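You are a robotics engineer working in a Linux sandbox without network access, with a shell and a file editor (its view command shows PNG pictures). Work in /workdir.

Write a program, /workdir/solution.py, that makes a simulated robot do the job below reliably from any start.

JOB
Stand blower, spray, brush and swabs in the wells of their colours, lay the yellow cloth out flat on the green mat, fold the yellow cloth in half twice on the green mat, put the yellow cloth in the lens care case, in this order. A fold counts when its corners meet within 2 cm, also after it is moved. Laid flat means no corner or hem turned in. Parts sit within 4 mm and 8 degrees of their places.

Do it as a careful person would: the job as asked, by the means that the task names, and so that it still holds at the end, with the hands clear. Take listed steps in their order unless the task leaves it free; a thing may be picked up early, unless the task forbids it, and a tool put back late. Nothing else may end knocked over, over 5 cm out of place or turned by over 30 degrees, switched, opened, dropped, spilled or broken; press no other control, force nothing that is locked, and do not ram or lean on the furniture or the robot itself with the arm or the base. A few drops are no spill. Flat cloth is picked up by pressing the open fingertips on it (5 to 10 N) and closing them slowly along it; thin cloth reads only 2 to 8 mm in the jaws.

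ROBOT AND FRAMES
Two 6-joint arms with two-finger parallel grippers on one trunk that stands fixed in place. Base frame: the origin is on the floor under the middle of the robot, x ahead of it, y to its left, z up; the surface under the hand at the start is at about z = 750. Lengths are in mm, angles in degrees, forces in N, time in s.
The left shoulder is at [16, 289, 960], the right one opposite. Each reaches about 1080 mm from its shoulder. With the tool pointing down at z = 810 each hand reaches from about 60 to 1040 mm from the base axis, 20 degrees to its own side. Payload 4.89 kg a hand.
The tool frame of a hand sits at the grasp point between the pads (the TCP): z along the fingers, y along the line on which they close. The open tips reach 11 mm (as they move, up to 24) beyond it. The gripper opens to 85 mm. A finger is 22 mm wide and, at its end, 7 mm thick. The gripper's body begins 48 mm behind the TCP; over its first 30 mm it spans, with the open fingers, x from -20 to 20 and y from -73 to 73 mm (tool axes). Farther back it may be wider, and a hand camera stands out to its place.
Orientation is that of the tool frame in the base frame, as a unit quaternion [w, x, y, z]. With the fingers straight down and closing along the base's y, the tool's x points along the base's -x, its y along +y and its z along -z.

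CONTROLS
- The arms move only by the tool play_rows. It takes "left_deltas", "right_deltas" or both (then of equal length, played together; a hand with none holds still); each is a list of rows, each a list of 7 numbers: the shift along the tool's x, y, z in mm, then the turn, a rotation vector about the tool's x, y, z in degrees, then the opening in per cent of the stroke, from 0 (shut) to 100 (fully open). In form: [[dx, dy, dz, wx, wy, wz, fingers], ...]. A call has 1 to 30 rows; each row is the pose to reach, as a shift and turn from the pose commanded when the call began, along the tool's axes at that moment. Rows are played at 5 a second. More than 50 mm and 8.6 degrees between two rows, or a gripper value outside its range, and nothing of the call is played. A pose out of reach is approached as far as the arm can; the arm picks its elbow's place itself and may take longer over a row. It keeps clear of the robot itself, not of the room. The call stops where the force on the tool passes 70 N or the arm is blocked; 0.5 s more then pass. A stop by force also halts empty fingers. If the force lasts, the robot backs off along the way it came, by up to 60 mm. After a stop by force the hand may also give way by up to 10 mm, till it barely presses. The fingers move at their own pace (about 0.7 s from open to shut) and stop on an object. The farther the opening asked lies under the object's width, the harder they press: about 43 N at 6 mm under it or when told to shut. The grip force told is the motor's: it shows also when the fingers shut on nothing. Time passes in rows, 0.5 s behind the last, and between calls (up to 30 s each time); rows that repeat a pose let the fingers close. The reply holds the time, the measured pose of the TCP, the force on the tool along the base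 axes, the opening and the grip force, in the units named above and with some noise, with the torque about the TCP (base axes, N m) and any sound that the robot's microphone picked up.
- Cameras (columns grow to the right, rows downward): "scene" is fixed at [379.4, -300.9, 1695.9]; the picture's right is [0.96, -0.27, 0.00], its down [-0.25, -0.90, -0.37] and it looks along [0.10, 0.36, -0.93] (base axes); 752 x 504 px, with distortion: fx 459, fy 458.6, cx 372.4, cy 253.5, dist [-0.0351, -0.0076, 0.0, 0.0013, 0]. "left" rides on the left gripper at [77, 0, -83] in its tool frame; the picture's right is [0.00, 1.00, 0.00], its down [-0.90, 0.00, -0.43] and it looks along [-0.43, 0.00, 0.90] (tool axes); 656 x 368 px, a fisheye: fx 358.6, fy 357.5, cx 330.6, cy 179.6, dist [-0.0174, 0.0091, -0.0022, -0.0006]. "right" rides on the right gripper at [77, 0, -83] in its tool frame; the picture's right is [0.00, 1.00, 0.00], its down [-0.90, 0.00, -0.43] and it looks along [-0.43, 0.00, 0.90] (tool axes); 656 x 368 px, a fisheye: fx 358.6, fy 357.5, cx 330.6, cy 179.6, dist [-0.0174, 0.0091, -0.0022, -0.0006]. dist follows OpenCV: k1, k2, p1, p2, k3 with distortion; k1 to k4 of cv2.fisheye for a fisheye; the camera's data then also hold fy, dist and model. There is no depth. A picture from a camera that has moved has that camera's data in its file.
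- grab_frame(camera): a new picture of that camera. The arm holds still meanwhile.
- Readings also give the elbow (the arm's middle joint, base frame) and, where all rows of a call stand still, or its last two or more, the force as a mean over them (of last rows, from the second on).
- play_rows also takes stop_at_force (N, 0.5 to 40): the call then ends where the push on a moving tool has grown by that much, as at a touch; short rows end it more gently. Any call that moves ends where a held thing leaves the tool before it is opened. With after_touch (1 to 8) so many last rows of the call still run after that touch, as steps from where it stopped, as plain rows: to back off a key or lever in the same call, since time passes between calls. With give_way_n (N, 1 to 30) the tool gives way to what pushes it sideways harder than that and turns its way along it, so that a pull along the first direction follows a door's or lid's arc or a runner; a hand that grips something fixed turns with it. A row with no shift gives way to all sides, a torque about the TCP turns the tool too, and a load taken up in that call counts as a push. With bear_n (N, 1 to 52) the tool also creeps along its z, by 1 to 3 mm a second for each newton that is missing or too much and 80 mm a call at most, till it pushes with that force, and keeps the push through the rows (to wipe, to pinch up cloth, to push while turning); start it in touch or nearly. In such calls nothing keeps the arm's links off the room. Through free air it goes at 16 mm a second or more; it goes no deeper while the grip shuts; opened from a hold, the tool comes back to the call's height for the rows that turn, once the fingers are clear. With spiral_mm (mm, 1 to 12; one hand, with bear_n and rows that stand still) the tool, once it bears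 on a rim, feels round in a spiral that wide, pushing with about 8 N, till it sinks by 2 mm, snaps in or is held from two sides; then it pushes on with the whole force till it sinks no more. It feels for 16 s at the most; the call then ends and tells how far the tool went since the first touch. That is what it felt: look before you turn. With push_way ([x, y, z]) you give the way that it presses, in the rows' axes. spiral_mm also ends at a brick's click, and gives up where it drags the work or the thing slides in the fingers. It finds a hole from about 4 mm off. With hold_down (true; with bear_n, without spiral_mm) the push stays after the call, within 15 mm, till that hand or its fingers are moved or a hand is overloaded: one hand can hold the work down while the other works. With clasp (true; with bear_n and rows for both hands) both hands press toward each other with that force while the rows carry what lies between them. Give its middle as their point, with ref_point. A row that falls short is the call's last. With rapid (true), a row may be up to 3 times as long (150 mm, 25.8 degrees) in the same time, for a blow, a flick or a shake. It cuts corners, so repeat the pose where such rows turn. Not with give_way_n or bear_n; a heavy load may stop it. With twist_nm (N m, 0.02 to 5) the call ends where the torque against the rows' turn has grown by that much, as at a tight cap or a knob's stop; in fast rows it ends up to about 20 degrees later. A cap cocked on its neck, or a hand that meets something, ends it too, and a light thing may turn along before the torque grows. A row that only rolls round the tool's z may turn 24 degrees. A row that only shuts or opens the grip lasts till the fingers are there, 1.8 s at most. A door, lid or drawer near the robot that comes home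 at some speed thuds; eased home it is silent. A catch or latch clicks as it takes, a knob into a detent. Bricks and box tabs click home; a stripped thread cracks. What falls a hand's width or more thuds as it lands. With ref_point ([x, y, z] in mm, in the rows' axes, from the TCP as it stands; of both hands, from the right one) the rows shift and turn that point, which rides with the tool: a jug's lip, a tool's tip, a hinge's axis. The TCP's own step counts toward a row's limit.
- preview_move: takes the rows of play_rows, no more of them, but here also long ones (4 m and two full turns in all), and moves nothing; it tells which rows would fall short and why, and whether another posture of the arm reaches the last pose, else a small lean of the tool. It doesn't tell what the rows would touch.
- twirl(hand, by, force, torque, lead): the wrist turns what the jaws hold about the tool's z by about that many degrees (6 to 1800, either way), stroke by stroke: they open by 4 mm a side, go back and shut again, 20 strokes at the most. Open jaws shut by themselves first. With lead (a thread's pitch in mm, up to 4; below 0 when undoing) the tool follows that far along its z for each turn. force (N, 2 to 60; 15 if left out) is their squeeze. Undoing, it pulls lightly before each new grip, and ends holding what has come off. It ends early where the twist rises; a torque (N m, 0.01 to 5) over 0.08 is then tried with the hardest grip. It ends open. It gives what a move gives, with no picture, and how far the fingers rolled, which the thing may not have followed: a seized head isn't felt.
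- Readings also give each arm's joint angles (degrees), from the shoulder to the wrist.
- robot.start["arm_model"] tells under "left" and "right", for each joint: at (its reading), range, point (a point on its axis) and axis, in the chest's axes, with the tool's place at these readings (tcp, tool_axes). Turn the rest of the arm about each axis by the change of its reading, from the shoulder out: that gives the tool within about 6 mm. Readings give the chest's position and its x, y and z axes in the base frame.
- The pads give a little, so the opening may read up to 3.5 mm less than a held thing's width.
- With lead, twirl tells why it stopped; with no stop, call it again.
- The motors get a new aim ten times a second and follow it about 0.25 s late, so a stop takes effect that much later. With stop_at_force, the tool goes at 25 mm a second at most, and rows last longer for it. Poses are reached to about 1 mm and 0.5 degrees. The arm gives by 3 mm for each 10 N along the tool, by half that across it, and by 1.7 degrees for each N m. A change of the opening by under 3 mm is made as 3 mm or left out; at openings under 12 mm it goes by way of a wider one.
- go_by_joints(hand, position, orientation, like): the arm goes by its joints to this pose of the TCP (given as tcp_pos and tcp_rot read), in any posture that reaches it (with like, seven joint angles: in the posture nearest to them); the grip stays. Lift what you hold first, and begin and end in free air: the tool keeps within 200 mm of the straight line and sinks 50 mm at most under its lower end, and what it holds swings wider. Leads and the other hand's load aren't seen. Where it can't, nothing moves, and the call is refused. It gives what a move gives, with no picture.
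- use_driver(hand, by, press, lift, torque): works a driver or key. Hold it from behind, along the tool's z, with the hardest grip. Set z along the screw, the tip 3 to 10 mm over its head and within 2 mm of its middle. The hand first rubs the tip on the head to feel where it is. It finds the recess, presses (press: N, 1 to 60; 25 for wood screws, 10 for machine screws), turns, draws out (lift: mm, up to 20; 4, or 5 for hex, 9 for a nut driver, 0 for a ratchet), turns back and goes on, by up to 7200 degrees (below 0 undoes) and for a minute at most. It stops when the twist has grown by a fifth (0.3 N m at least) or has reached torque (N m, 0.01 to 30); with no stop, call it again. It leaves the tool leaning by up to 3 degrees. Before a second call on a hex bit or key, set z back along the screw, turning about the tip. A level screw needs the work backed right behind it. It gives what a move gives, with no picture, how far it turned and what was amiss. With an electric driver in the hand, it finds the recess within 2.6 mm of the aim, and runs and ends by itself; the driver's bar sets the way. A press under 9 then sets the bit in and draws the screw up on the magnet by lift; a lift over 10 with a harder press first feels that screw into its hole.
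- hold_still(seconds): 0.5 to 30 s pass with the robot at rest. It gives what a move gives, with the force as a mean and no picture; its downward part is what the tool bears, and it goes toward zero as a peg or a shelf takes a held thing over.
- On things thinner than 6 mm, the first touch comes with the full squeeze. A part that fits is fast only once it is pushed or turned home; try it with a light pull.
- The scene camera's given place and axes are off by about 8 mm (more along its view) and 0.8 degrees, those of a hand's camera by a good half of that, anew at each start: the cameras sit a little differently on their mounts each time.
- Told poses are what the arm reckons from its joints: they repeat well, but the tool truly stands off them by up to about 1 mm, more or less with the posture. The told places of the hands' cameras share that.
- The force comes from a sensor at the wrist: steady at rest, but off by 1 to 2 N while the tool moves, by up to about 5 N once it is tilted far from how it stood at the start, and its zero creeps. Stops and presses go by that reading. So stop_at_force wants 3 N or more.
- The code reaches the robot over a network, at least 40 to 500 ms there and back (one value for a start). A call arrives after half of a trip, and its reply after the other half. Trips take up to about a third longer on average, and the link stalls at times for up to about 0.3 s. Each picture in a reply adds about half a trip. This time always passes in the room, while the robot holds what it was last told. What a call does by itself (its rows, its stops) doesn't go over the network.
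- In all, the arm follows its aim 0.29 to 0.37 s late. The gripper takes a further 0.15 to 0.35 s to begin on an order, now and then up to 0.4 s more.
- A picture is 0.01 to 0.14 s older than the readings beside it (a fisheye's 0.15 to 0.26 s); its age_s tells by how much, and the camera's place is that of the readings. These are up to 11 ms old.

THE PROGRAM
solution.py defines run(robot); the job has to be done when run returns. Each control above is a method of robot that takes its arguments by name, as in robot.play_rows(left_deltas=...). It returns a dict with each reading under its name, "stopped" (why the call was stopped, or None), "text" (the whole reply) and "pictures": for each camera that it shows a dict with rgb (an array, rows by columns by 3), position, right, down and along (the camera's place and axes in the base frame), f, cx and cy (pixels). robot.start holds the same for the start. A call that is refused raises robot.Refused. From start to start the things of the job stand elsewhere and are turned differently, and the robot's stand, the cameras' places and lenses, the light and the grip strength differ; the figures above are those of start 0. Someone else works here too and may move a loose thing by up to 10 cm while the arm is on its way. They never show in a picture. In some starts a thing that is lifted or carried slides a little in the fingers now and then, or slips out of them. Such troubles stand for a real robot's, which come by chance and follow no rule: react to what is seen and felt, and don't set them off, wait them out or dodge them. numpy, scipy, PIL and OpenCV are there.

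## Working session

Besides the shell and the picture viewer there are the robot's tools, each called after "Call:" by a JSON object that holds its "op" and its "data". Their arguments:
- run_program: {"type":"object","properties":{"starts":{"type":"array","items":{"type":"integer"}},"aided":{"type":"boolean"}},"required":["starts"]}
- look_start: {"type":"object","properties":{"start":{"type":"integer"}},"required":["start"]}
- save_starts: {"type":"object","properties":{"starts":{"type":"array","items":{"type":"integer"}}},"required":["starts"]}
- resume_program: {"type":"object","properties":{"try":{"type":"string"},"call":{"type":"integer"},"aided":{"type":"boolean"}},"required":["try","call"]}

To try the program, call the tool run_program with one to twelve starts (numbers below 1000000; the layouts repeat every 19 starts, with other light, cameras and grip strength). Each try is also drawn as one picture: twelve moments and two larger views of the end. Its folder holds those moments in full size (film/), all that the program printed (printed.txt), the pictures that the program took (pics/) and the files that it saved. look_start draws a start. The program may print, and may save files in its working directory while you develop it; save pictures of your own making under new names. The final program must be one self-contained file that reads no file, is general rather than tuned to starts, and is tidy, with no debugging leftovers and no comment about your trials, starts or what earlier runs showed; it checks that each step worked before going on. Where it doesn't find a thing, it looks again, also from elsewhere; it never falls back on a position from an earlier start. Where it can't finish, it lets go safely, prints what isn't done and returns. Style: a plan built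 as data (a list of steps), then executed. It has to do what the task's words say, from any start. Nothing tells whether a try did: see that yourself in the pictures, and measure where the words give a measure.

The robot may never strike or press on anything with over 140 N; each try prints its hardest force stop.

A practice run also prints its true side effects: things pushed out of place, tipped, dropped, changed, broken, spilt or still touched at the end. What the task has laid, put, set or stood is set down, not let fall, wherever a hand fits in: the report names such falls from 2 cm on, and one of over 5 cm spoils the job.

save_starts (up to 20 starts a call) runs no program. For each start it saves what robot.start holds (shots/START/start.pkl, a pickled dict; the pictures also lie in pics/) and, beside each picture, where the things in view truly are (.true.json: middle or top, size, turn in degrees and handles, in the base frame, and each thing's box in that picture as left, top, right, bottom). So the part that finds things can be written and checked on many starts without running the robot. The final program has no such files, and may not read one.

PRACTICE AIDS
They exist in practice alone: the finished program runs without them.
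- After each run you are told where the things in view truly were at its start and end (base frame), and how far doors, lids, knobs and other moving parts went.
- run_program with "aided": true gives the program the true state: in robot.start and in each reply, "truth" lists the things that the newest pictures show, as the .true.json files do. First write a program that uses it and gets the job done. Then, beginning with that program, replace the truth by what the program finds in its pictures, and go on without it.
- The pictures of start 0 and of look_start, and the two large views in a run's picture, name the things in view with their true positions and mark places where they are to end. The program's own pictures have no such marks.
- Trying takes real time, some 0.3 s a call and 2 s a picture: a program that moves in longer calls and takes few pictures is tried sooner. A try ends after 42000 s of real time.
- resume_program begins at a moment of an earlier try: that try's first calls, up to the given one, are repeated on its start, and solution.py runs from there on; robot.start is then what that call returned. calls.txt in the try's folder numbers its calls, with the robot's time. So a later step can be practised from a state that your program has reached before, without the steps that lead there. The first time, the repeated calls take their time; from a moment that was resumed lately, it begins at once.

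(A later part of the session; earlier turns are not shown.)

Call:
{"op": "run_program", "data": {"starts": [152,153,154,155,156,157,159,160,162,164,168,170], "aided": true}}

```text
start 152: the program ran to its end; ended at 527 s after 261 calls; force stops 0; side effects: none; picture: runs/024_start152/film.png
truly, at the start (base frame, mm): lens care case middle [581.0, 244.0, 766.0], turned -1.0 degrees; orange air blower middle [425.0, -238.0, 799.0], turned 104.0 degrees; blue spray bottle middle [510.0, -295.0, 791.0], turned 121.0 degrees; green lens brush middle [509.0, -173.0, 794.0], turned -173.0 degrees; purple swab tube middle [445.0, -330.0, 787.0], turned 134.0 degrees; yellow cloth middle [618.0, -223.0, 764.0], its own corners [[629.0, -134.0, 751.0], [566.0, -193.0, 751.0], [543.0, -328.0, 751.0], [720.0, -211.0, 751.0]], 39% lying open; green mat top [544.0, 60.0, 752.0], turned -90.0 degrees; lens care case top [580.0, 206.0, 757.0], turned -1.0 degrees; lens cap middle [783.0, -383.0, 822.0], turned -78.0 degrees; focus ring middle [792.0, -381.0, 822.0], turned to 20.0 degrees (shut 0.0, open 120.0); tilt foot middle [826.0, -306.0, 857.0], turned -78.0 degrees; console power button middle [824.0, 107.0, 788.0], slid to -0.0 (shut 0.0, open 2.0); rubber foot middle [831.0, -172.0, 868.0], turned -78.0 degrees; rubber foot middle [880.0, -395.0, 868.0], turned -78.0 degrees; projector middle [917.0, -270.0, 810.0], turned -78.0 degrees; red video plug middle [568.0, -653.0, 756.0], turned 0.0 degrees
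truly, at the end (base frame, mm): lens care case middle [582.0, 354.0, 765.0], turned -1.0 degrees; orange air blower middle [516.0, 452.0, 804.0], turned 135.0 degrees; blue spray bottle middle [566.0, 452.0, 797.0], turned 134.0 degrees; green lens brush middle [611.0, 452.0, 799.0], turned -171.0 degrees; purple swab tube middle [655.0, 450.0, 792.0], turned 51.0 degrees; yellow cloth middle [448.0, 26.0, 760.0], its own corners [[375.0, 119.0, 741.0], [440.0, -93.0, 753.0], [458.0, -97.0, 753.0], [379.0, 122.0, 746.0]], 34% lying open; green mat top [544.0, 60.0, 752.0], turned -90.0 degrees; lens care case top [582.0, 316.0, 756.0], turned -1.0 degrees; white power plug middle [441.0, -653.0, 755.0], turned 0.0 degrees; white power plug middle [483.0, -653.0, 755.0], turned 0.0 degrees; red video plug middle [526.0, -653.0, 756.0], turned 0.0 degrees; red video plug middle [568.0, -653.0, 756.0], turned 0.0 degrees; folded orange t-shirt middle [258.0, 790.0, 771.0], turned 1.0 degrees; folded orange t-shirt middle [255.0, 781.0, 750.0], turned -1.0 degrees; white power lead middle [462.0, -781.0, 753.0]; red video lead middle [547.0, -781.0, 753.0]
truly, parts that move: focus ring turns from 0 (shut) to 120 (open) degrees: 20 at the start, 20 to 20 on the way, 20 at the end; console power button slides from 0 (shut) to 2 (open) mm: -0 at the start, -0 to -0 on the way, -0 at the end
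5 left

start 153: the program ran to its end; ended at 602 s after 280 calls; force stops 0; side effects: none; picture: runs/024_start153/film.png
truly, at the start (base frame, mm): lens care case middle [565.0, 177.0, 766.0], turned 69.0 degrees; orange air blower middle [445.0, -235.0, 799.0], turned 171.0 degrees; blue spray bottle middle [514.0, -249.0, 791.0], turned 105.0 degrees; green lens brush middle [437.0, -326.0, 794.0], turned -83.0 degrees; purple swab tube middle [509.0, -396.0, 787.0], turned -1.0 degrees; yellow cloth middle [639.0, -291.0, 763.0], its own corners [[627.0, -197.0, 751.0], [578.0, -267.0, 751.0], [566.0, -381.0, 751.0], [752.0, -284.0, 751.0]], 40% lying open; green mat top [544.0, 10.0, 752.0], turned -90.0 degrees; lens care case top [600.0, 164.0, 757.0], turned 69.0 degrees; lens cap middle [783.0, -433.0, 822.0], turned -78.0 degrees; tilt foot middle [826.0, -356.0, 857.0], turned -78.0 degrees; focus ring middle [792.0, -431.0, 822.0], turned to 20.0 degrees (shut 0.0, open 120.0); rubber foot middle [831.0, -222.0, 868.0], turned -78.0 degrees; rubber foot middle [880.0, -445.0, 868.0], turned -78.0 degrees; projector middle [917.0, -320.0, 810.0], turned -78.0 degrees; console power button middle [824.0, 57.0, 788.0], slid to -0.0 (shut 0.0, open 2.0); red video plug middle [568.0, -703.0, 756.0], turned 0.0 degrees
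truly, at the end (base frame, mm): lens care case middle [563.0, 306.0, 765.0], turned 69.0 degrees; orange air blower middle [447.0, 277.0, 804.0], turned 102.0 degrees; blue spray bottle middle [465.0, 325.0, 797.0], turned 109.0 degrees; green lens brush middle [481.0, 366.0, 799.0], turned -99.0 degrees; purple swab tube middle [496.0, 407.0, 792.0], turned 2.0 degrees; yellow cloth middle [475.0, -13.0, 758.0], its own corners [[377.0, 76.0, 747.0], [474.0, -142.0, 754.0], [483.0, -139.0, 753.0], [387.0, 79.0, 753.0]], 44% lying open; green mat top [544.0, 10.0, 752.0], turned -90.0 degrees; lens care case top [598.0, 292.0, 756.0], turned 69.0 degrees; white power plug middle [441.0, -703.0, 755.0], turned 0.0 degrees; folded orange t-shirt middle [258.0, 740.0, 771.0], turned 1.0 degrees; white power plug middle [483.0, -703.0, 755.0], turned 0.0 degrees; folded orange t-shirt middle [255.0, 731.0, 750.0], turned -1.0 degrees; red video plug middle [526.0, -703.0, 756.0], turned 0.0 degrees; red video plug middle [568.0, -703.0, 756.0], turned 0.0 degrees; white power lead middle [462.0, -831.0, 753.0]
truly, parts that move: focus ring turns from 0 (shut) to 120 (open) degrees: 20 at the start, 20 to 20 on the way, 20 at the end; console power button slides from 0 (shut) to 2 (open) mm: -0 at the start, -0 to -0 on the way, -0 at the end
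trouble the yellow cloth does not lie flat
5 left

start 154: the program ran to its end; ended at 570 s after 257 calls; force stops 0; side effects: none; picture: runs/024_start154/film.png
truly, at the start (base frame, mm): lens care case middle [632.0, 308.0, 765.0], turned 0.0 degrees; orange air blower middle [570.0, -324.0, 799.0], turned -5.0 degrees; blue spray bottle middle [489.0, -293.0, 791.0], turned -83.0 degrees; green lens brush middle [546.0, -163.0, 794.0], turned 32.0 degrees; purple swab tube middle [628.0, -374.0, 787.0], turned 69.0 degrees; yellow cloth middle [674.0, -245.0, 764.0], its own corners [[681.0, -145.0, 751.0], [632.0, -225.0, 751.0], [621.0, -288.0, 782.0], [767.0, -212.0, 753.0]], 33% lying open; green mat top [594.0, 60.0, 752.0], turned -90.0 degrees; lens care case top [632.0, 270.0, 757.0], turned 0.0 degrees; lens cap middle [833.0, -383.0, 822.0], turned -78.0 degrees; focus ring middle [842.0, -381.0, 822.0], turned to 20.0 degrees (shut 0.0, open 120.0); tilt foot middle [876.0, -306.0, 857.0], turned -78.0 degrees; rubber foot middle [881.0, -172.0, 868.0], turned -78.0 degrees; red video plug middle [576.0, -653.0, 756.0], turned 0.0 degrees; white power plug middle [533.0, -653.0, 755.0], turned 0.0 degrees; red video plug middle [618.0, -653.0, 756.0], turned 0.0 degrees; white power plug middle [491.0, -653.0, 755.0], turned 0.0 degrees
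truly, at the end (base frame, mm): lens care case middle [664.0, 507.0, 764.0], turned 4.0 degrees; orange air blower middle [589.0, 599.0, 804.0], turned -3.0 degrees; blue spray bottle middle [639.0, 603.0, 796.0], turned -80.0 degrees; green lens brush middle [684.0, 606.0, 799.0], turned -126.0 degrees; purple swab tube middle [728.0, 609.0, 792.0], turned 139.0 degrees; yellow cloth middle [515.0, 34.0, 766.0], its own corners [[452.0, 143.0, 753.0], [449.0, 140.0, 754.0], [512.0, -95.0, 755.0], [517.0, -87.0, 754.0]], 29% lying open; green mat top [594.0, 60.0, 752.0], turned -90.0 degrees; lens care case top [666.0, 470.0, 755.0], turned 4.0 degrees; white power plug middle [491.0, -653.0, 755.0], turned 0.0 degrees; white power plug middle [533.0, -653.0, 755.0], turned 0.0 degrees; folded orange t-shirt middle [308.0, 790.0, 771.0], turned 1.0 degrees; folded orange t-shirt middle [305.0, 781.0, 750.0], turned -1.0 degrees; red video plug middle [576.0, -653.0, 756.0], turned 0.0 degrees; red video plug middle [618.0, -653.0, 756.0], turned 0.0 degrees; white power lead middle [512.0, -781.0, 753.0]
truly, parts that move: focus ring turns from 0 (shut) to 120 (open) degrees: 20 at the start, 20 to 20 on the way, 20 at the end; console power button slides from 0 (shut) to 2 (open) mm: -0 at the start, -0 to -0 on the way, -0 at the end
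5 left

start 155: the program ran to its end; ended at 707 s after 347 calls; force stops 0; side effects: none; picture: runs/024_start155/film.png
truly, at the start (base frame, mm): lens care case middle [794.0, 278.0, 765.0], turned 92.0 degrees; orange air blower middle [616.0, -124.0, 799.0], turned -109.0 degrees; blue spray bottle middle [660.0, -202.0, 791.0], turned -82.0 degrees; green lens brush middle [684.0, -360.0, 794.0], turned -44.0 degrees; purple swab tube middle [646.0, -422.0, 787.0], turned -69.0 degrees; yellow cloth middle [736.0, -294.0, 764.0], its own corners [[749.0, -208.0, 751.0], [680.0, -265.0, 751.0], [675.0, -355.0, 811.0], [849.0, -325.0, 752.0]], 36% lying open; green mat top [694.0, 60.0, 752.0], turned -90.0 degrees; lens care case top [831.0, 280.0, 756.0], turned 92.0 degrees; white power plug middle [591.0, -653.0, 755.0], turned 0.0 degrees; white power plug middle [633.0, -653.0, 755.0], turned 0.0 degrees; red video plug middle [676.0, -653.0, 756.0], turned 0.0 degrees; lens cap middle [933.0, -383.0, 822.0], turned -78.0 degrees; focus ring middle [942.0, -381.0, 822.0], turned to 20.0 degrees (shut 0.0, open 120.0); red video plug middle [718.0, -653.0, 756.0], turned 0.0 degrees
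truly, at the end (base frame, mm): lens care case middle [742.0, 366.0, 764.0], turned 93.0 degrees; orange air blower middle [648.0, 293.0, 804.0], turned -113.0 degrees; blue spray bottle middle [645.0, 343.0, 796.0], turned -112.0 degrees; green lens brush middle [856.0, 190.0, 763.0], turned -103.0 degrees; purple swab tube middle [640.0, 432.0, 792.0], turned -75.0 degrees; yellow cloth middle [629.0, 36.0, 758.0], its own corners [[567.0, 121.0, 758.0], [616.0, -93.0, 755.0], [627.0, -84.0, 754.0], [557.0, 139.0, 765.0]], 46% lying open; green mat top [694.0, 60.0, 752.0], turned -90.0 degrees; lens care case top [779.0, 368.0, 755.0], turned 93.0 degrees; folded orange t-shirt middle [408.0, 790.0, 771.0], turned 1.0 degrees; folded orange t-shirt middle [405.0, 781.0, 750.0], turned -1.0 degrees; white power plug middle [591.0, -653.0, 755.0], turned 0.0 degrees; brown spares box right lid wing middle [125.0, 706.0, 741.0], turned to 0.0 degrees (shut 90.0, open 0.0); brown spares box lid flap middle [221.0, 805.0, 741.0], turned to 0.0 degrees (shut 90.0, open 0.0); white power plug middle [633.0, -653.0, 755.0], turned 0.0 degrees
truly, parts that move: focus ring turns from 0 (shut) to 120 (open) degrees: 20 at the start, 20 to 20 on the way, 20 at the end; console power button slides from 0 (shut) to 2 (open) mm: -0 at the start, -0 to -0 on the way, -0 at the end; brown spares box lid flap turns from 90 (shut) to 0 (open) degrees: 0 at the start, 0 to 0 on the way, 0 at the end; brown spares box right lid wing turns from 90 (shut) to 0 (open) degrees: 0 at the start, 0 to 0 on the way, 0 at the end
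trouble the brush does not stand in its well
5 left

start 156: the program ran to its end; ended at 477 s after 214 calls; force stops 0; side effects: none; picture: runs/024_start156/film.png
truly, at the start (base frame, mm): lens care case middle [523.0, 428.0, 764.0], turned 93.0 degrees; orange air blower middle [439.0, -151.0, 799.0], turned -53.0 degrees; blue spray bottle middle [507.0, -338.0, 791.0], turned -77.0 degrees; green lens brush middle [398.0, -89.0, 794.0], turned 117.0 degrees; purple swab tube middle [481.0, -261.0, 787.0], turned 85.0 degrees; yellow cloth middle [589.0, -212.0, 765.0], its own corners [[587.0, -122.0, 751.0], [534.0, -187.0, 751.0], [537.0, -277.0, 759.0], [685.0, -174.0, 753.0]], 35% lying open; green mat top [494.0, 110.0, 752.0], turned -90.0 degrees; lens care case top [560.0, 430.0, 755.0], turned 93.0 degrees; tilt foot middle [776.0, -256.0, 857.0], turned -77.0 degrees; rubber foot middle [781.0, -122.0, 868.0], turned -78.0 degrees; console power button middle [774.0, 157.0, 788.0], slid to -0.0 (shut 0.0, open 2.0); lens cap middle [733.0, -333.0, 822.0], turned -78.0 degrees; focus ring middle [742.0, -331.0, 822.0], turned to 20.0 degrees (shut 0.0, open 120.0); rubber foot middle [830.0, -345.0, 868.0], turned -78.0 degrees; remote control middle [720.0, 550.0, 759.0], turned -6.0 degrees; games console middle [908.0, 265.0, 777.0], turned -90.0 degrees
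truly, at the end (base frame, mm): lens care case middle [525.0, 427.0, 764.0], turned 93.0 degrees; orange air blower middle [430.0, 355.0, 804.0], turned -49.0 degrees; blue spray bottle middle [428.0, 404.0, 796.0], turned -64.0 degrees; green lens brush middle [425.0, 449.0, 799.0], turned 115.0 degrees; purple swab tube middle [425.0, 493.0, 792.0], turned 87.0 degrees; yellow cloth middle [404.0, 77.0, 764.0], its own corners [[336.0, 170.0, 764.0], [324.0, 173.0, 754.0], [393.0, -49.0, 756.0], [402.0, -43.0, 753.0]], 31% lying open; green mat top [494.0, 110.0, 752.0], turned -90.0 degrees; lens care case top [563.0, 429.0, 755.0], turned 93.0 degrees; white power plug middle [391.0, -603.0, 755.0], turned 0.0 degrees; white power plug middle [433.0, -603.0, 755.0], turned 0.0 degrees; red video plug middle [476.0, -603.0, 756.0], turned 0.0 degrees; red video plug middle [518.0, -603.0, 756.0], turned 0.0 degrees; white power lead middle [412.0, -731.0, 753.0]; red video lead middle [497.0, -731.0, 753.0]; folded orange t-shirt middle [208.0, 840.0, 771.0], turned 1.0 degrees; folded orange t-shirt middle [205.0, 831.0, 750.0], turned -1.0 degrees
truly, parts that move: console power button slides from 0 (shut) to 2 (open) mm: -0 at the start, -0 to -0 on the way, -0 at the end; focus ring turns from 0 (shut) to 120 (open) degrees: 20 at the start, 20 to 20 on the way, 20 at the end
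5 left

start 157: the program ran to its end; ended at 479 s after 208 calls; force stops 0; side effects: none; picture: runs/024_start157/film.png
truly, at the start (base frame, mm): lens care case middle [655.0, 334.0, 765.0], turned 18.0 degrees; orange air blower middle [534.0, -201.0, 799.0], turned 83.0 degrees; blue spray bottle middle [614.0, -150.0, 791.0], turned 131.0 degrees; green lens brush middle [590.0, -218.0, 794.0], turned -27.0 degrees; purple swab tube middle [609.0, -388.0, 787.0], turned -173.0 degrees; yellow cloth middle [719.0, -285.0, 763.0], its own corners [[709.0, -178.0, 751.0], [659.0, -261.0, 751.0], [654.0, -389.0, 759.0], [792.0, -293.0, 751.0]], 38% lying open; green mat top [644.0, 60.0, 752.0], turned -90.0 degrees; lens care case top [667.0, 298.0, 756.0], turned 18.0 degrees; lens cap middle [883.0, -383.0, 822.0], turned -78.0 degrees; tilt foot middle [926.0, -306.0, 857.0], turned -78.0 degrees; focus ring middle [892.0, -381.0, 822.0], turned to 20.0 degrees (shut 0.0, open 120.0)
truly, at the end (base frame, mm): lens care case middle [652.0, 373.0, 765.0], turned 19.0 degrees; orange air blower middle [555.0, 443.0, 804.0], turned 94.0 degrees; blue spray bottle middle [603.0, 460.0, 797.0], turned 117.0 degrees; green lens brush middle [645.0, 474.0, 799.0], turned -26.0 degrees; purple swab tube middle [687.0, 488.0, 792.0], turned -167.0 degrees; yellow cloth middle [549.0, 29.0, 762.0], its own corners [[553.0, -94.0, 753.0], [573.0, -85.0, 753.0], [500.0, 143.0, 753.0], [490.0, 129.0, 751.0]], 32% lying open; green mat top [644.0, 60.0, 752.0], turned -90.0 degrees; lens care case top [664.0, 337.0, 756.0], turned 19.0 degrees; white power plug middle [541.0, -653.0, 755.0], turned 0.0 degrees; folded orange t-shirt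 middle [358.0, 790.0, 771.0], turned 1.0 degrees; folded orange t-shirt middle [355.0, 781.0, 750.0], turned -1.0 degrees; white power plug middle [583.0, -653.0, 755.0], turned 0.0 degrees; red video plug middle [626.0, -653.0, 756.0], turned 0.0 degrees; brown spares box right lid wing middle [75.0, 706.0, 741.0], turned to 0.0 degrees (shut 90.0, open 0.0); brown spares box lid flap middle [171.0, 805.0, 741.0], turned to 0.0 degrees (shut 90.0, open 0.0); white power lead middle [562.0, -781.0, 753.0]
truly, parts that move: focus ring turns from 0 (shut) to 120 (open) degrees: 20 at the start, 20 to 20 on the way, 20 at the end; console power button slides from 0 (shut) to 2 (open) mm: -0 at the start, -0 to -0 on the way, -0 at the end; brown spares box lid flap turns from 90 (shut) to 0 (open) degrees: 0 at the start, 0 to 0 on the way, 0 at the end; brown spares box right lid wing turns from 90 (shut) to 0 (open) degrees: 0 at the start, 0 to 0 on the way, 0 at the end
5 left

start 159: the program ran to its end; ended at 663 s after 285 calls; force stops 0; side effects: lk blower on the floor; picture: runs/024_start159/film.png
truly, at the start (base frame, mm): lens care case middle [563.0, 177.0, 766.0], turned -19.0 degrees; orange air blower middle [471.0, -236.0, 799.0], turned 100.0 degrees; blue spray bottle middle [474.0, -469.0, 791.0], turned -47.0 degrees; green lens brush middle [466.0, -300.0, 794.0], turned 124.0 degrees; purple swab tube middle [518.0, -341.0, 787.0], turned -135.0 degrees; yellow cloth middle [618.0, -301.0, 767.0], its own corners [[630.0, -200.0, 751.0], [580.0, -280.0, 751.0], [547.0, -411.0, 751.0], [713.0, -287.0, 755.0]], 35% lying open; green mat top [544.0, 10.0, 752.0], turned -90.0 degrees; lens care case top [551.0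, 142.0, 757.0], turned -19.0 degrees; console power button middle [824.0, 57.0, 788.0], slid to -0.0 (shut 0.0, open 2.0); lens cap middle [783.0, -433.0, 822.0], turned -78.0 degrees; tilt foot middle [826.0, -356.0, 857.0], turned -77.0 degrees; focus ring middle [792.0, -431.0, 822.0], turned to 20.0 degrees (shut 0.0, open 120.0); rubber foot middle [880.0, -445.0, 868.0], turned -78.0 degrees; rubber foot middle [831.0, -222.0, 868.0], turned -78.0 degrees; games console middle [958.0, 165.0, 777.0], turned -90.0 degrees; projector middle [917.0, -320.0, 810.0], turned -78.0 degrees
truly, at the end (base frame, mm): lens care case middle [563.0, 331.0, 765.0], turned -22.0 degrees; orange air blower middle [259.0, 11.0, 24.0], turned -137.0 degrees; blue spray bottle middle [583.0, 429.0, 797.0], turned 2.0 degrees; green lens brush middle [624.0, 412.0, 799.0], turned 180.0 degrees; purple swab tube middle [665.0, 396.0, 792.0], turned -136.0 degrees; yellow cloth middle [450.0, -22.0, 760.0], its own corners [[385.0, 62.0, 731.0], [466.0, -149.0, 753.0], [472.0, -135.0, 753.0], [375.0, 75.0, 736.0]], 40% lying open; green mat top [544.0, 10.0, 752.0], turned -90.0 degrees; lens care case top [549.0, 296.0, 756.0], turned -22.0 degrees; white power plug middle [441.0, -703.0, 755.0], turned 0.0 degrees; folded orange t-shirt middle [258.0, 740.0, 771.0], turned 1.0 degrees; folded orange t-shirt middle [255.0, 731.0, 750.0], turned -1.0 degrees; white power plug middle [483.0, -703.0, 755.0], turned 0.0 degrees; red video plug middle [526.0, -703.0, 756.0], turned 0.0 degrees; red video plug middle [568.0, -703.0, 756.0], turned 0.0 degrees; white power lead middle [462.0, -831.0, 753.0]
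truly, parts that move: console power button slides from 0 (shut) to 2 (open) mm: -0 at the start, -0 to -0 on the way, -0 at the end; focus ring turns from 0 (shut) to 120 (open) degrees: 20 at the start, 20 to 20 on the way, 20 at the end
trouble the blower does not stand in its well
5 left

start 160: the program ran to its end; ended at 578 s after 262 calls; force stops 0; side effects: none; picture: runs/024_start160/film.png
truly, at the start (base frame, mm): lens care case middle [535.0, 241.0, 766.0], turned 98.0 degrees; orange air blower middle [434.0, -193.0, 799.0], turned -11.0 degrees; blue spray bottle middle [387.0, -275.0, 791.0], turned -33.0 degrees; green lens brush middle [414.0, -354.0, 794.0], turned 131.0 degrees; purple swab tube middle [521.0, -438.0, 787.0], turned 177.0 degrees; yellow cloth middle [576.0, -239.0, 766.0], its own corners [[583.0, -146.0, 751.0], [531.0, -217.0, 751.0], [508.0, -351.0, 751.0], [670.0, -214.0, 754.0]], 37% lying open; green mat top [494.0, 60.0, 752.0], turned -90.0 degrees; lens care case top [572.0, 247.0, 757.0], turned 98.0 degrees; console power button middle [774.0, 107.0, 788.0], slid to -0.0 (shut 0.0, open 2.0); games console middle [908.0, 215.0, 777.0], turned -90.0 degrees; lens cap middle [733.0, -383.0, 822.0], turned -78.0 degrees; focus ring middle [742.0, -381.0, 822.0], turned to 20.0 degrees (shut 0.0, open 120.0); tilt foot middle [776.0, -306.0, 857.0], turned -77.0 degrees; rubber foot middle [781.0, -172.0, 868.0], turned -78.0 degrees; dust filter middle [865.0, -125.0, 817.0], turned -78.0 degrees; rubber foot middle [830.0, -395.0, 868.0], turned -78.0 degrees
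truly, at the end (base frame, mm): lens care case middle [535.0, 379.0, 764.0], turned 98.0 degrees; orange air blower middle [447.0, 298.0, 804.0], turned -2.0 degrees; blue spray bottle middle [440.0, 347.0, 796.0], turned -37.0 degrees; green lens brush middle [435.0, 392.0, 799.0], turned 130.0 degrees; purple swab tube middle [428.0, 435.0, 792.0], turned 176.0 degrees; yellow cloth middle [475.0, 45.0, 754.0], its own corners [[364.0, -72.0, 753.0], [582.0, -66.0, 761.0], [601.0, 163.0, 753.0], [363.0, 163.0, 753.0]], 97% lying open; green mat top [494.0, 60.0, 752.0], turned -90.0 degrees; lens care case top [572.0, 384.0, 755.0], turned 98.0 degrees; white power plug middle [391.0, -653.0, 755.0], turned 0.0 degrees; white power plug middle [433.0, -653.0, 755.0], turned 0.0 degrees; red video plug middle [476.0, -653.0, 756.0], turned 0.0 degrees; red video plug middle [518.0, -653.0, 756.0], turned 0.0 degrees; white power lead middle [412.0, -781.0, 753.0]; folded orange t-shirt middle [208.0, 790.0, 771.0], turned 1.0 degrees; folded orange t-shirt middle [205.0, 781.0, 750.0], turned -1.0 degrees; red video lead middle [497.0, -781.0, 753.0]
truly, parts that move: console power button slides from 0 (shut) to 2 (open) mm: -0 at the start, -0 to -0 on the way, -0 at the end; focus ring turns from 0 (shut) to 120 (open) degrees: 20 at the start, 20 to 20 on the way, 20 at the end
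trouble the yellow cloth does not lie flat
Cannot lay the cloth out flat: the yellow cloth does not lie flat
7 left

start 162: the program ran to its end; ended at 712 s after 323 calls; force stops 0; side effects: none; picture: runs/024_start162/film.png
truly, at the start (base frame, mm): lens care case middle [677.0, 358.0, 764.0], turned -167.0 degrees; orange air blower middle [550.0, -219.0, 799.0], turned -122.0 degrees; blue spray bottle middle [656.0, -496.0, 791.0], turned -118.0 degrees; green lens brush middle [639.0, -185.0, 794.0], turned -177.0 degrees; purple swab tube middle [548.0, -328.0, 787.0], turned 178.0 degrees; yellow cloth middle [724.0, -309.0, 765.0], its own corners [[720.0, -208.0, 751.0], [664.0, -280.0, 751.0], [680.0, -420.0, 780.0], [819.0, -265.0, 754.0]], 38% lying open; green mat top [644.0, 10.0, 752.0], turned -90.0 degrees; lens care case top [668.0, 395.0, 755.0], turned -167.0 degrees; lens cap middle [883.0, -433.0, 822.0], turned -78.0 degrees; focus ring middle [892.0, -431.0, 822.0], turned to 20.0 degrees (shut 0.0, open 120.0); tilt foot middle [926.0, -356.0, 857.0], turned -78.0 degrees; rubber foot middle [931.0, -222.0, 868.0], turned -78.0 degrees; rubber foot middle [980.0, -445.0, 868.0], turned -78.0 degrees; red video plug middle [626.0, -703.0, 756.0], turned 0.0 degrees; red video plug middle [668.0, -703.0, 756.0], turned 0.0 degrees; white power plug middle [583.0, -703.0, 755.0], turned 0.0 degrees
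truly, at the end (base frame, mm): lens care case middle [677.0, 361.0, 764.0], turned -167.0 degrees; orange air blower middle [765.0, 280.0, 804.0], turned -126.0 degrees; blue spray bottle middle [716.0, 269.0, 796.0], turned -36.0 degrees; green lens brush middle [673.0, 260.0, 799.0], turned -177.0 degrees; purple swab tube middle [629.0, 249.0, 792.0], turned -174.0 degrees; yellow cloth middle [657.0, -8.0, 755.0], its own corners [[529.0, 99.0, 753.0], [554.0, -111.0, 753.0], [786.0, -116.0, 753.0], [766.0, 107.0, 763.0]], 91% lying open; green mat top [644.0, 10.0, 752.0], turned -90.0 degrees; lens care case top [669.0, 397.0, 755.0], turned -167.0 degrees; folded orange t-shirt middle [358.0, 740.0, 771.0], turned 1.0 degrees; folded orange t-shirt middle [355.0, 731.0, 750.0], turned -1.0 degrees; white power plug middle [541.0, -703.0, 755.0], turned 0.0 degrees; white power plug middle [583.0, -703.0, 755.0], turned 0.0 degrees; brown spares box lid flap middle [171.0, 755.0, 741.0], turned to 0.0 degrees (shut 90.0, open 0.0); brown spares box right lid wing middle [75.0, 656.0, 741.0], turned to 0.0 degrees (shut 90.0, open 0.0); red video plug middle [626.0, -703.0, 756.0], turned 0.0 degrees
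truly, parts that move: focus ring turns from 0 (shut) to 120 (open) degrees: 20 at the start, 20 to 20 on the way, 20 at the end; brown spares box lid flap turns from 90 (shut) to 0 (open) degrees: 0 at the start, 0 to 0 on the way, 0 at the end; brown spares box right lid wing turns from 90 (shut) to 0 (open) degrees: 0 at the start, 0 to 0 on the way, 0 at the end; console power button slides from 0 (shut) to 2 (open) mm: -0 at the start, -0 to -0 on the way, -0 at the end
trouble the yellow cloth does not lie flat
Cannot lay the cloth out flat: the yellow cloth does not lie flat
7 left

start 164: the program ran to its end; ended at 616 s after 248 calls; force stops 0; side effects: none; picture: runs/024_start164/film.png
truly, at the start (base frame, mm): lens care case middle [568.0, 440.0, 764.0], turned 29.0 degrees; orange air blower middle [442.0, -82.0, 799.0], turned 28.0 degrees; blue spray bottle middle [467.0, -241.0, 791.0], turned 10.0 degrees; green lens brush middle [458.0, -306.0, 794.0], turned 118.0 degrees; purple swab tube middle [526.0, -274.0, 787.0], turned 155.0 degrees; yellow cloth middle [633.0, -184.0, 764.0], its own corners [[625.0, -79.0, 751.0], [574.0, -158.0, 751.0], [568.0, -264.0, 781.0], [713.0, -185.0, 751.0]], 34% lying open; green mat top [544.0, 110.0, 752.0], turned -90.0 degrees; lens care case top [587.0, 407.0, 755.0], turned 29.0 degrees; lens cap middle [783.0, -333.0, 822.0], turned -78.0 degrees; focus ring middle [792.0, -331.0, 822.0], turned to 20.0 degrees (shut 0.0, open 120.0); tilt foot middle [826.0, -256.0, 857.0], turned -78.0 degrees; rubber foot middle [880.0, -345.0, 868.0], turned -78.0 degrees; rubber foot middle [831.0, -122.0, 868.0], turned -78.0 degrees; projector middle [917.0, -220.0, 810.0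], turned -78.0 degrees; console power button middle [824.0, 157.0, 788.0], slid to -0.0 (shut 0.0, open 2.0); rubber foot middle [1035.0, -311.0, 868.0], turned -78.0 degrees
truly, at the end (base frame, mm): lens care case middle [568.0, 443.0, 764.0], turned 30.0 degrees; orange air blower middle [460.0, 495.0, 804.0], turned 28.0 degrees; blue spray bottle middle [504.0, 520.0, 796.0], turned 98.0 degrees; green lens brush middle [542.0, 541.0, 799.0], turned 75.0 degrees; purple swab tube middle [581.0, 564.0, 792.0], turned 156.0 degrees; yellow cloth middle [471.0, 84.0, 762.0], its own corners [[396.0, 170.0, 753.0], [381.0, 160.0, 752.0], [480.0, -41.0, 754.0], [476.0, -38.0, 753.0]], 37% lying open; green mat top [544.0, 110.0, 752.0], turned -90.0 degrees; lens care case top [586.0, 410.0, 755.0], turned 30.0 degrees; white power plug middle [441.0, -603.0, 755.0], turned 0.0 degrees; white power plug middle [483.0, -603.0, 755.0], turned 0.0 degrees; red video plug middle [526.0, -603.0, 756.0], turned 0.0 degrees; red video plug middle [568.0, -603.0, 756.0], turned 0.0 degrees; white power lead middle [462.0, -731.0, 753.0]; red video lead middle [547.0, -731.0, 753.0]; folded orange t-shirt middle [258.0, 840.0, 771.0], turned 1.0 degrees; folded orange t-shirt middle [255.0, 831.0, 750.0], turned -1.0 degrees
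truly, parts that move: focus ring turns from 0 (shut) to 120 (open) degrees: 20 at the start, 20 to 20 on the way, 20 at the end; console power button slides from 0 (shut) to 2 (open) mm: -0 at the start, -0 to -0 on the way, -0 at the end
5 left

start 168: the program ran to its end; ended at 528 s after 246 calls; force stops 0; side effects: none; picture: runs/024_start168/film.png
truly, at the start (base frame, mm): lens care case middle [718.0, 335.0, 764.0], turned -176.0 degrees; orange air blower middle [590.0, -203.0, 799.0], turned -51.0 degrees; blue spray bottle middle [669.0, -206.0, 791.0], turned -21.0 degrees; green lens brush middle [670.0, -489.0, 794.0], turned 11.0 degrees; purple swab tube middle [626.0, -326.0, 787.0], turned 119.0 degrees; yellow cloth middle [785.0, -329.0, 765.0], its own corners [[777.0, -229.0, 751.0], [725.0, -305.0, 751.0], [754.0, -456.0, 770.0], [852.0, -302.0, 751.0]], 38% lying open; green mat top [694.0, 10.0, 752.0], turned -90.0 degrees; lens care case top [715.0, 373.0, 755.0], turned -176.0 degrees
truly, at the end (base frame, mm): lens care case middle [718.0, 337.0, 764.0], turned -175.0 degrees; orange air blower middle [793.0, 245.0, 804.0], turned -46.0 degrees; blue spray bottle middle [744.0, 241.0, 796.0], turned -19.0 degrees; green lens brush middle [698.0, 237.0, 799.0], turned 14.0 degrees; purple swab tube middle [655.0, 233.0, 792.0], turned 122.0 degrees; yellow cloth middle [688.0, -2.0, 754.0], its own corners [[590.0, 120.0, 753.0], [584.0, -116.0, 753.0], [811.0, -123.0, 753.0], [806.0, 114.0, 753.0]], 97% lying open; green mat top [694.0, 10.0, 752.0], turned -90.0 degrees; lens care case top [715.0, 374.0, 755.0], turned -175.0 degrees; folded orange t-shirt middle [408.0, 740.0, 771.0], turned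 1.0 degrees; folded orange t-shirt middle [405.0, 731.0, 750.0], turned -1.0 degrees; brown spares box right lid wing middle [125.0, 656.0, 741.0], turned to 0.0 degrees (shut 90.0, open 0.0); brown spares box lid flap middle [221.0, 755.0, 741.0], turned to 0.0 degrees (shut 90.0, open 0.0); white power plug middle [591.0, -703.0, 755.0], turned 0.0 degrees; brown spares box lid middle [122.0, 755.0, 741.0], turned to -0.0 degrees (shut 90.0, open 0.0); white power plug middle [633.0, -703.0, 755.0], turned 0.0 degrees
truly, parts that move: brown spares box right lid wing turns from 90 (shut) to 0 (open) degrees: 0 at the start, 0 to 0 on the way, 0 at the end; brown spares box lid flap turns from 90 (shut) to 0 (open) degrees: 0 at the start, 0 to 0 on the way, 0 at the end; brown spares box lid turns from 90 (shut) to 0 (open) degrees: -0 at the start, -0 to -0 on the way, -0 at the end; focus ring turns from 0 (shut) to 120 (open) degrees: 20 at the start, 20 to 20 on the way, 20 at the end; console power button slides from 0 (shut) to 2 (open) mm: -0 at the start, -0 to -0 on the way, -0 at the end; brown spares box right back ear turns from 90 (shut) to 0 (open) degrees: 0 at the start, 0 to 0 on the way, 0 at the end
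trouble the yellow cloth does not lie flat
Cannot lay the cloth out flat: the yellow cloth does not lie flat
7 left

start 170: the program ran to its end; ended at 500 s after 249 calls; force stops 0; side effects: none; picture: runs/024_start170/film.png
truly, at the start (base frame, mm): lens care case middle [513.0, 549.0, 764.0], turned 167.0 degrees; orange air blower middle [489.0, -274.0, 799.0], turned 163.0 degrees; blue spray bottle middle [579.0, -292.0, 791.0], turned 11.0 degrees; green lens brush middle [493.0, -43.0, 794.0], turned 140.0 degrees; purple swab tube middle [403.0, -245.0, 787.0], turned -176.0 degrees; yellow cloth middle [576.0, -195.0, 773.0], its own corners [[574.0, -117.0, 751.0], [551.0, -200.0, 751.0], [545.0, -308.0, 780.0], [663.0, -168.0, 752.0]], 29% lying open; green mat top [494.0, 160.0, 752.0], turned -90.0 degrees; lens care case top [521.0, 585.0, 755.0], turned 167.0 degrees; tilt foot middle [776.0, -206.0, 857.0], turned -78.0 degrees; lens cap middle [733.0, -283.0, 822.0], turned -78.0 degrees; focus ring middle [742.0, -281.0, 822.0], turned to 20.0 degrees (shut 0.0, open 120.0); rubber foot middle [830.0, -295.0, 868.0], turned -78.0 degrees; rubber foot middle [781.0, -72.0, 868.0], turned -78.0 degrees; projector middle [867.0, -170.0, 810.0], turned -78.0 degrees; dust filter middle [865.0, -25.0, 817.0], turned -78.0 degrees; console power button middle [774.0, 207.0, 788.0], slid to -0.0 (shut 0.0, open 2.0)
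truly, at the end (base frame, mm): lens care case middle [513.0, 549.0, 764.0], turned 167.0 degrees; orange air blower middle [557.0, 438.0, 804.0], turned 139.0 degrees; blue spray bottle middle [508.0, 449.0, 796.0], turned 33.0 degrees; green lens brush middle [464.0, 459.0, 799.0], turned 145.0 degrees; purple swab tube middle [422.0, 469.0, 792.0], turned -176.0 degrees; yellow cloth middle [418.0, 125.0, 761.0], its own corners [[419.0, 2.0, 765.0], [331.0, 216.0, 752.0], [327.0, 212.0, 746.0], [430.0, 3.0, 765.0]], 39% lying open; green mat top [494.0, 160.0, 752.0], turned -90.0 degrees; lens care case top [521.0, 585.0, 755.0], turned 167.0 degrees; white power plug middle [391.0, -553.0, 755.0], turned 0.0 degrees; white power plug middle [433.0, -553.0, 755.0], turned 0.0 degrees; red video plug middle [476.0, -553.0, 756.0], turned 0.0 degrees; red video plug middle [518.0, -553.0, 756.0], turned 0.0 degrees; white power lead middle [412.0, -681.0, 753.0]; red video lead middle [497.0, -681.0, 753.0]; hub power knob middle [620.0, -760.0, 820.0], turned to 0.0 degrees (shut 0.0, open 90.0)
truly, parts that move: focus ring turns from 0 (shut) to 120 (open) degrees: 20 at the start, 20 to 20 on the way, 20 at the end; console power button slides from 0 (shut) to 2 (open) mm: -0 at the start, -0 to -0 on the way, -0 at the end; hub power knob turns from 0 (shut) to 90 (open) degrees: 0 at the start, 0 to 0 on the way, 0 at the end
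5 left
```

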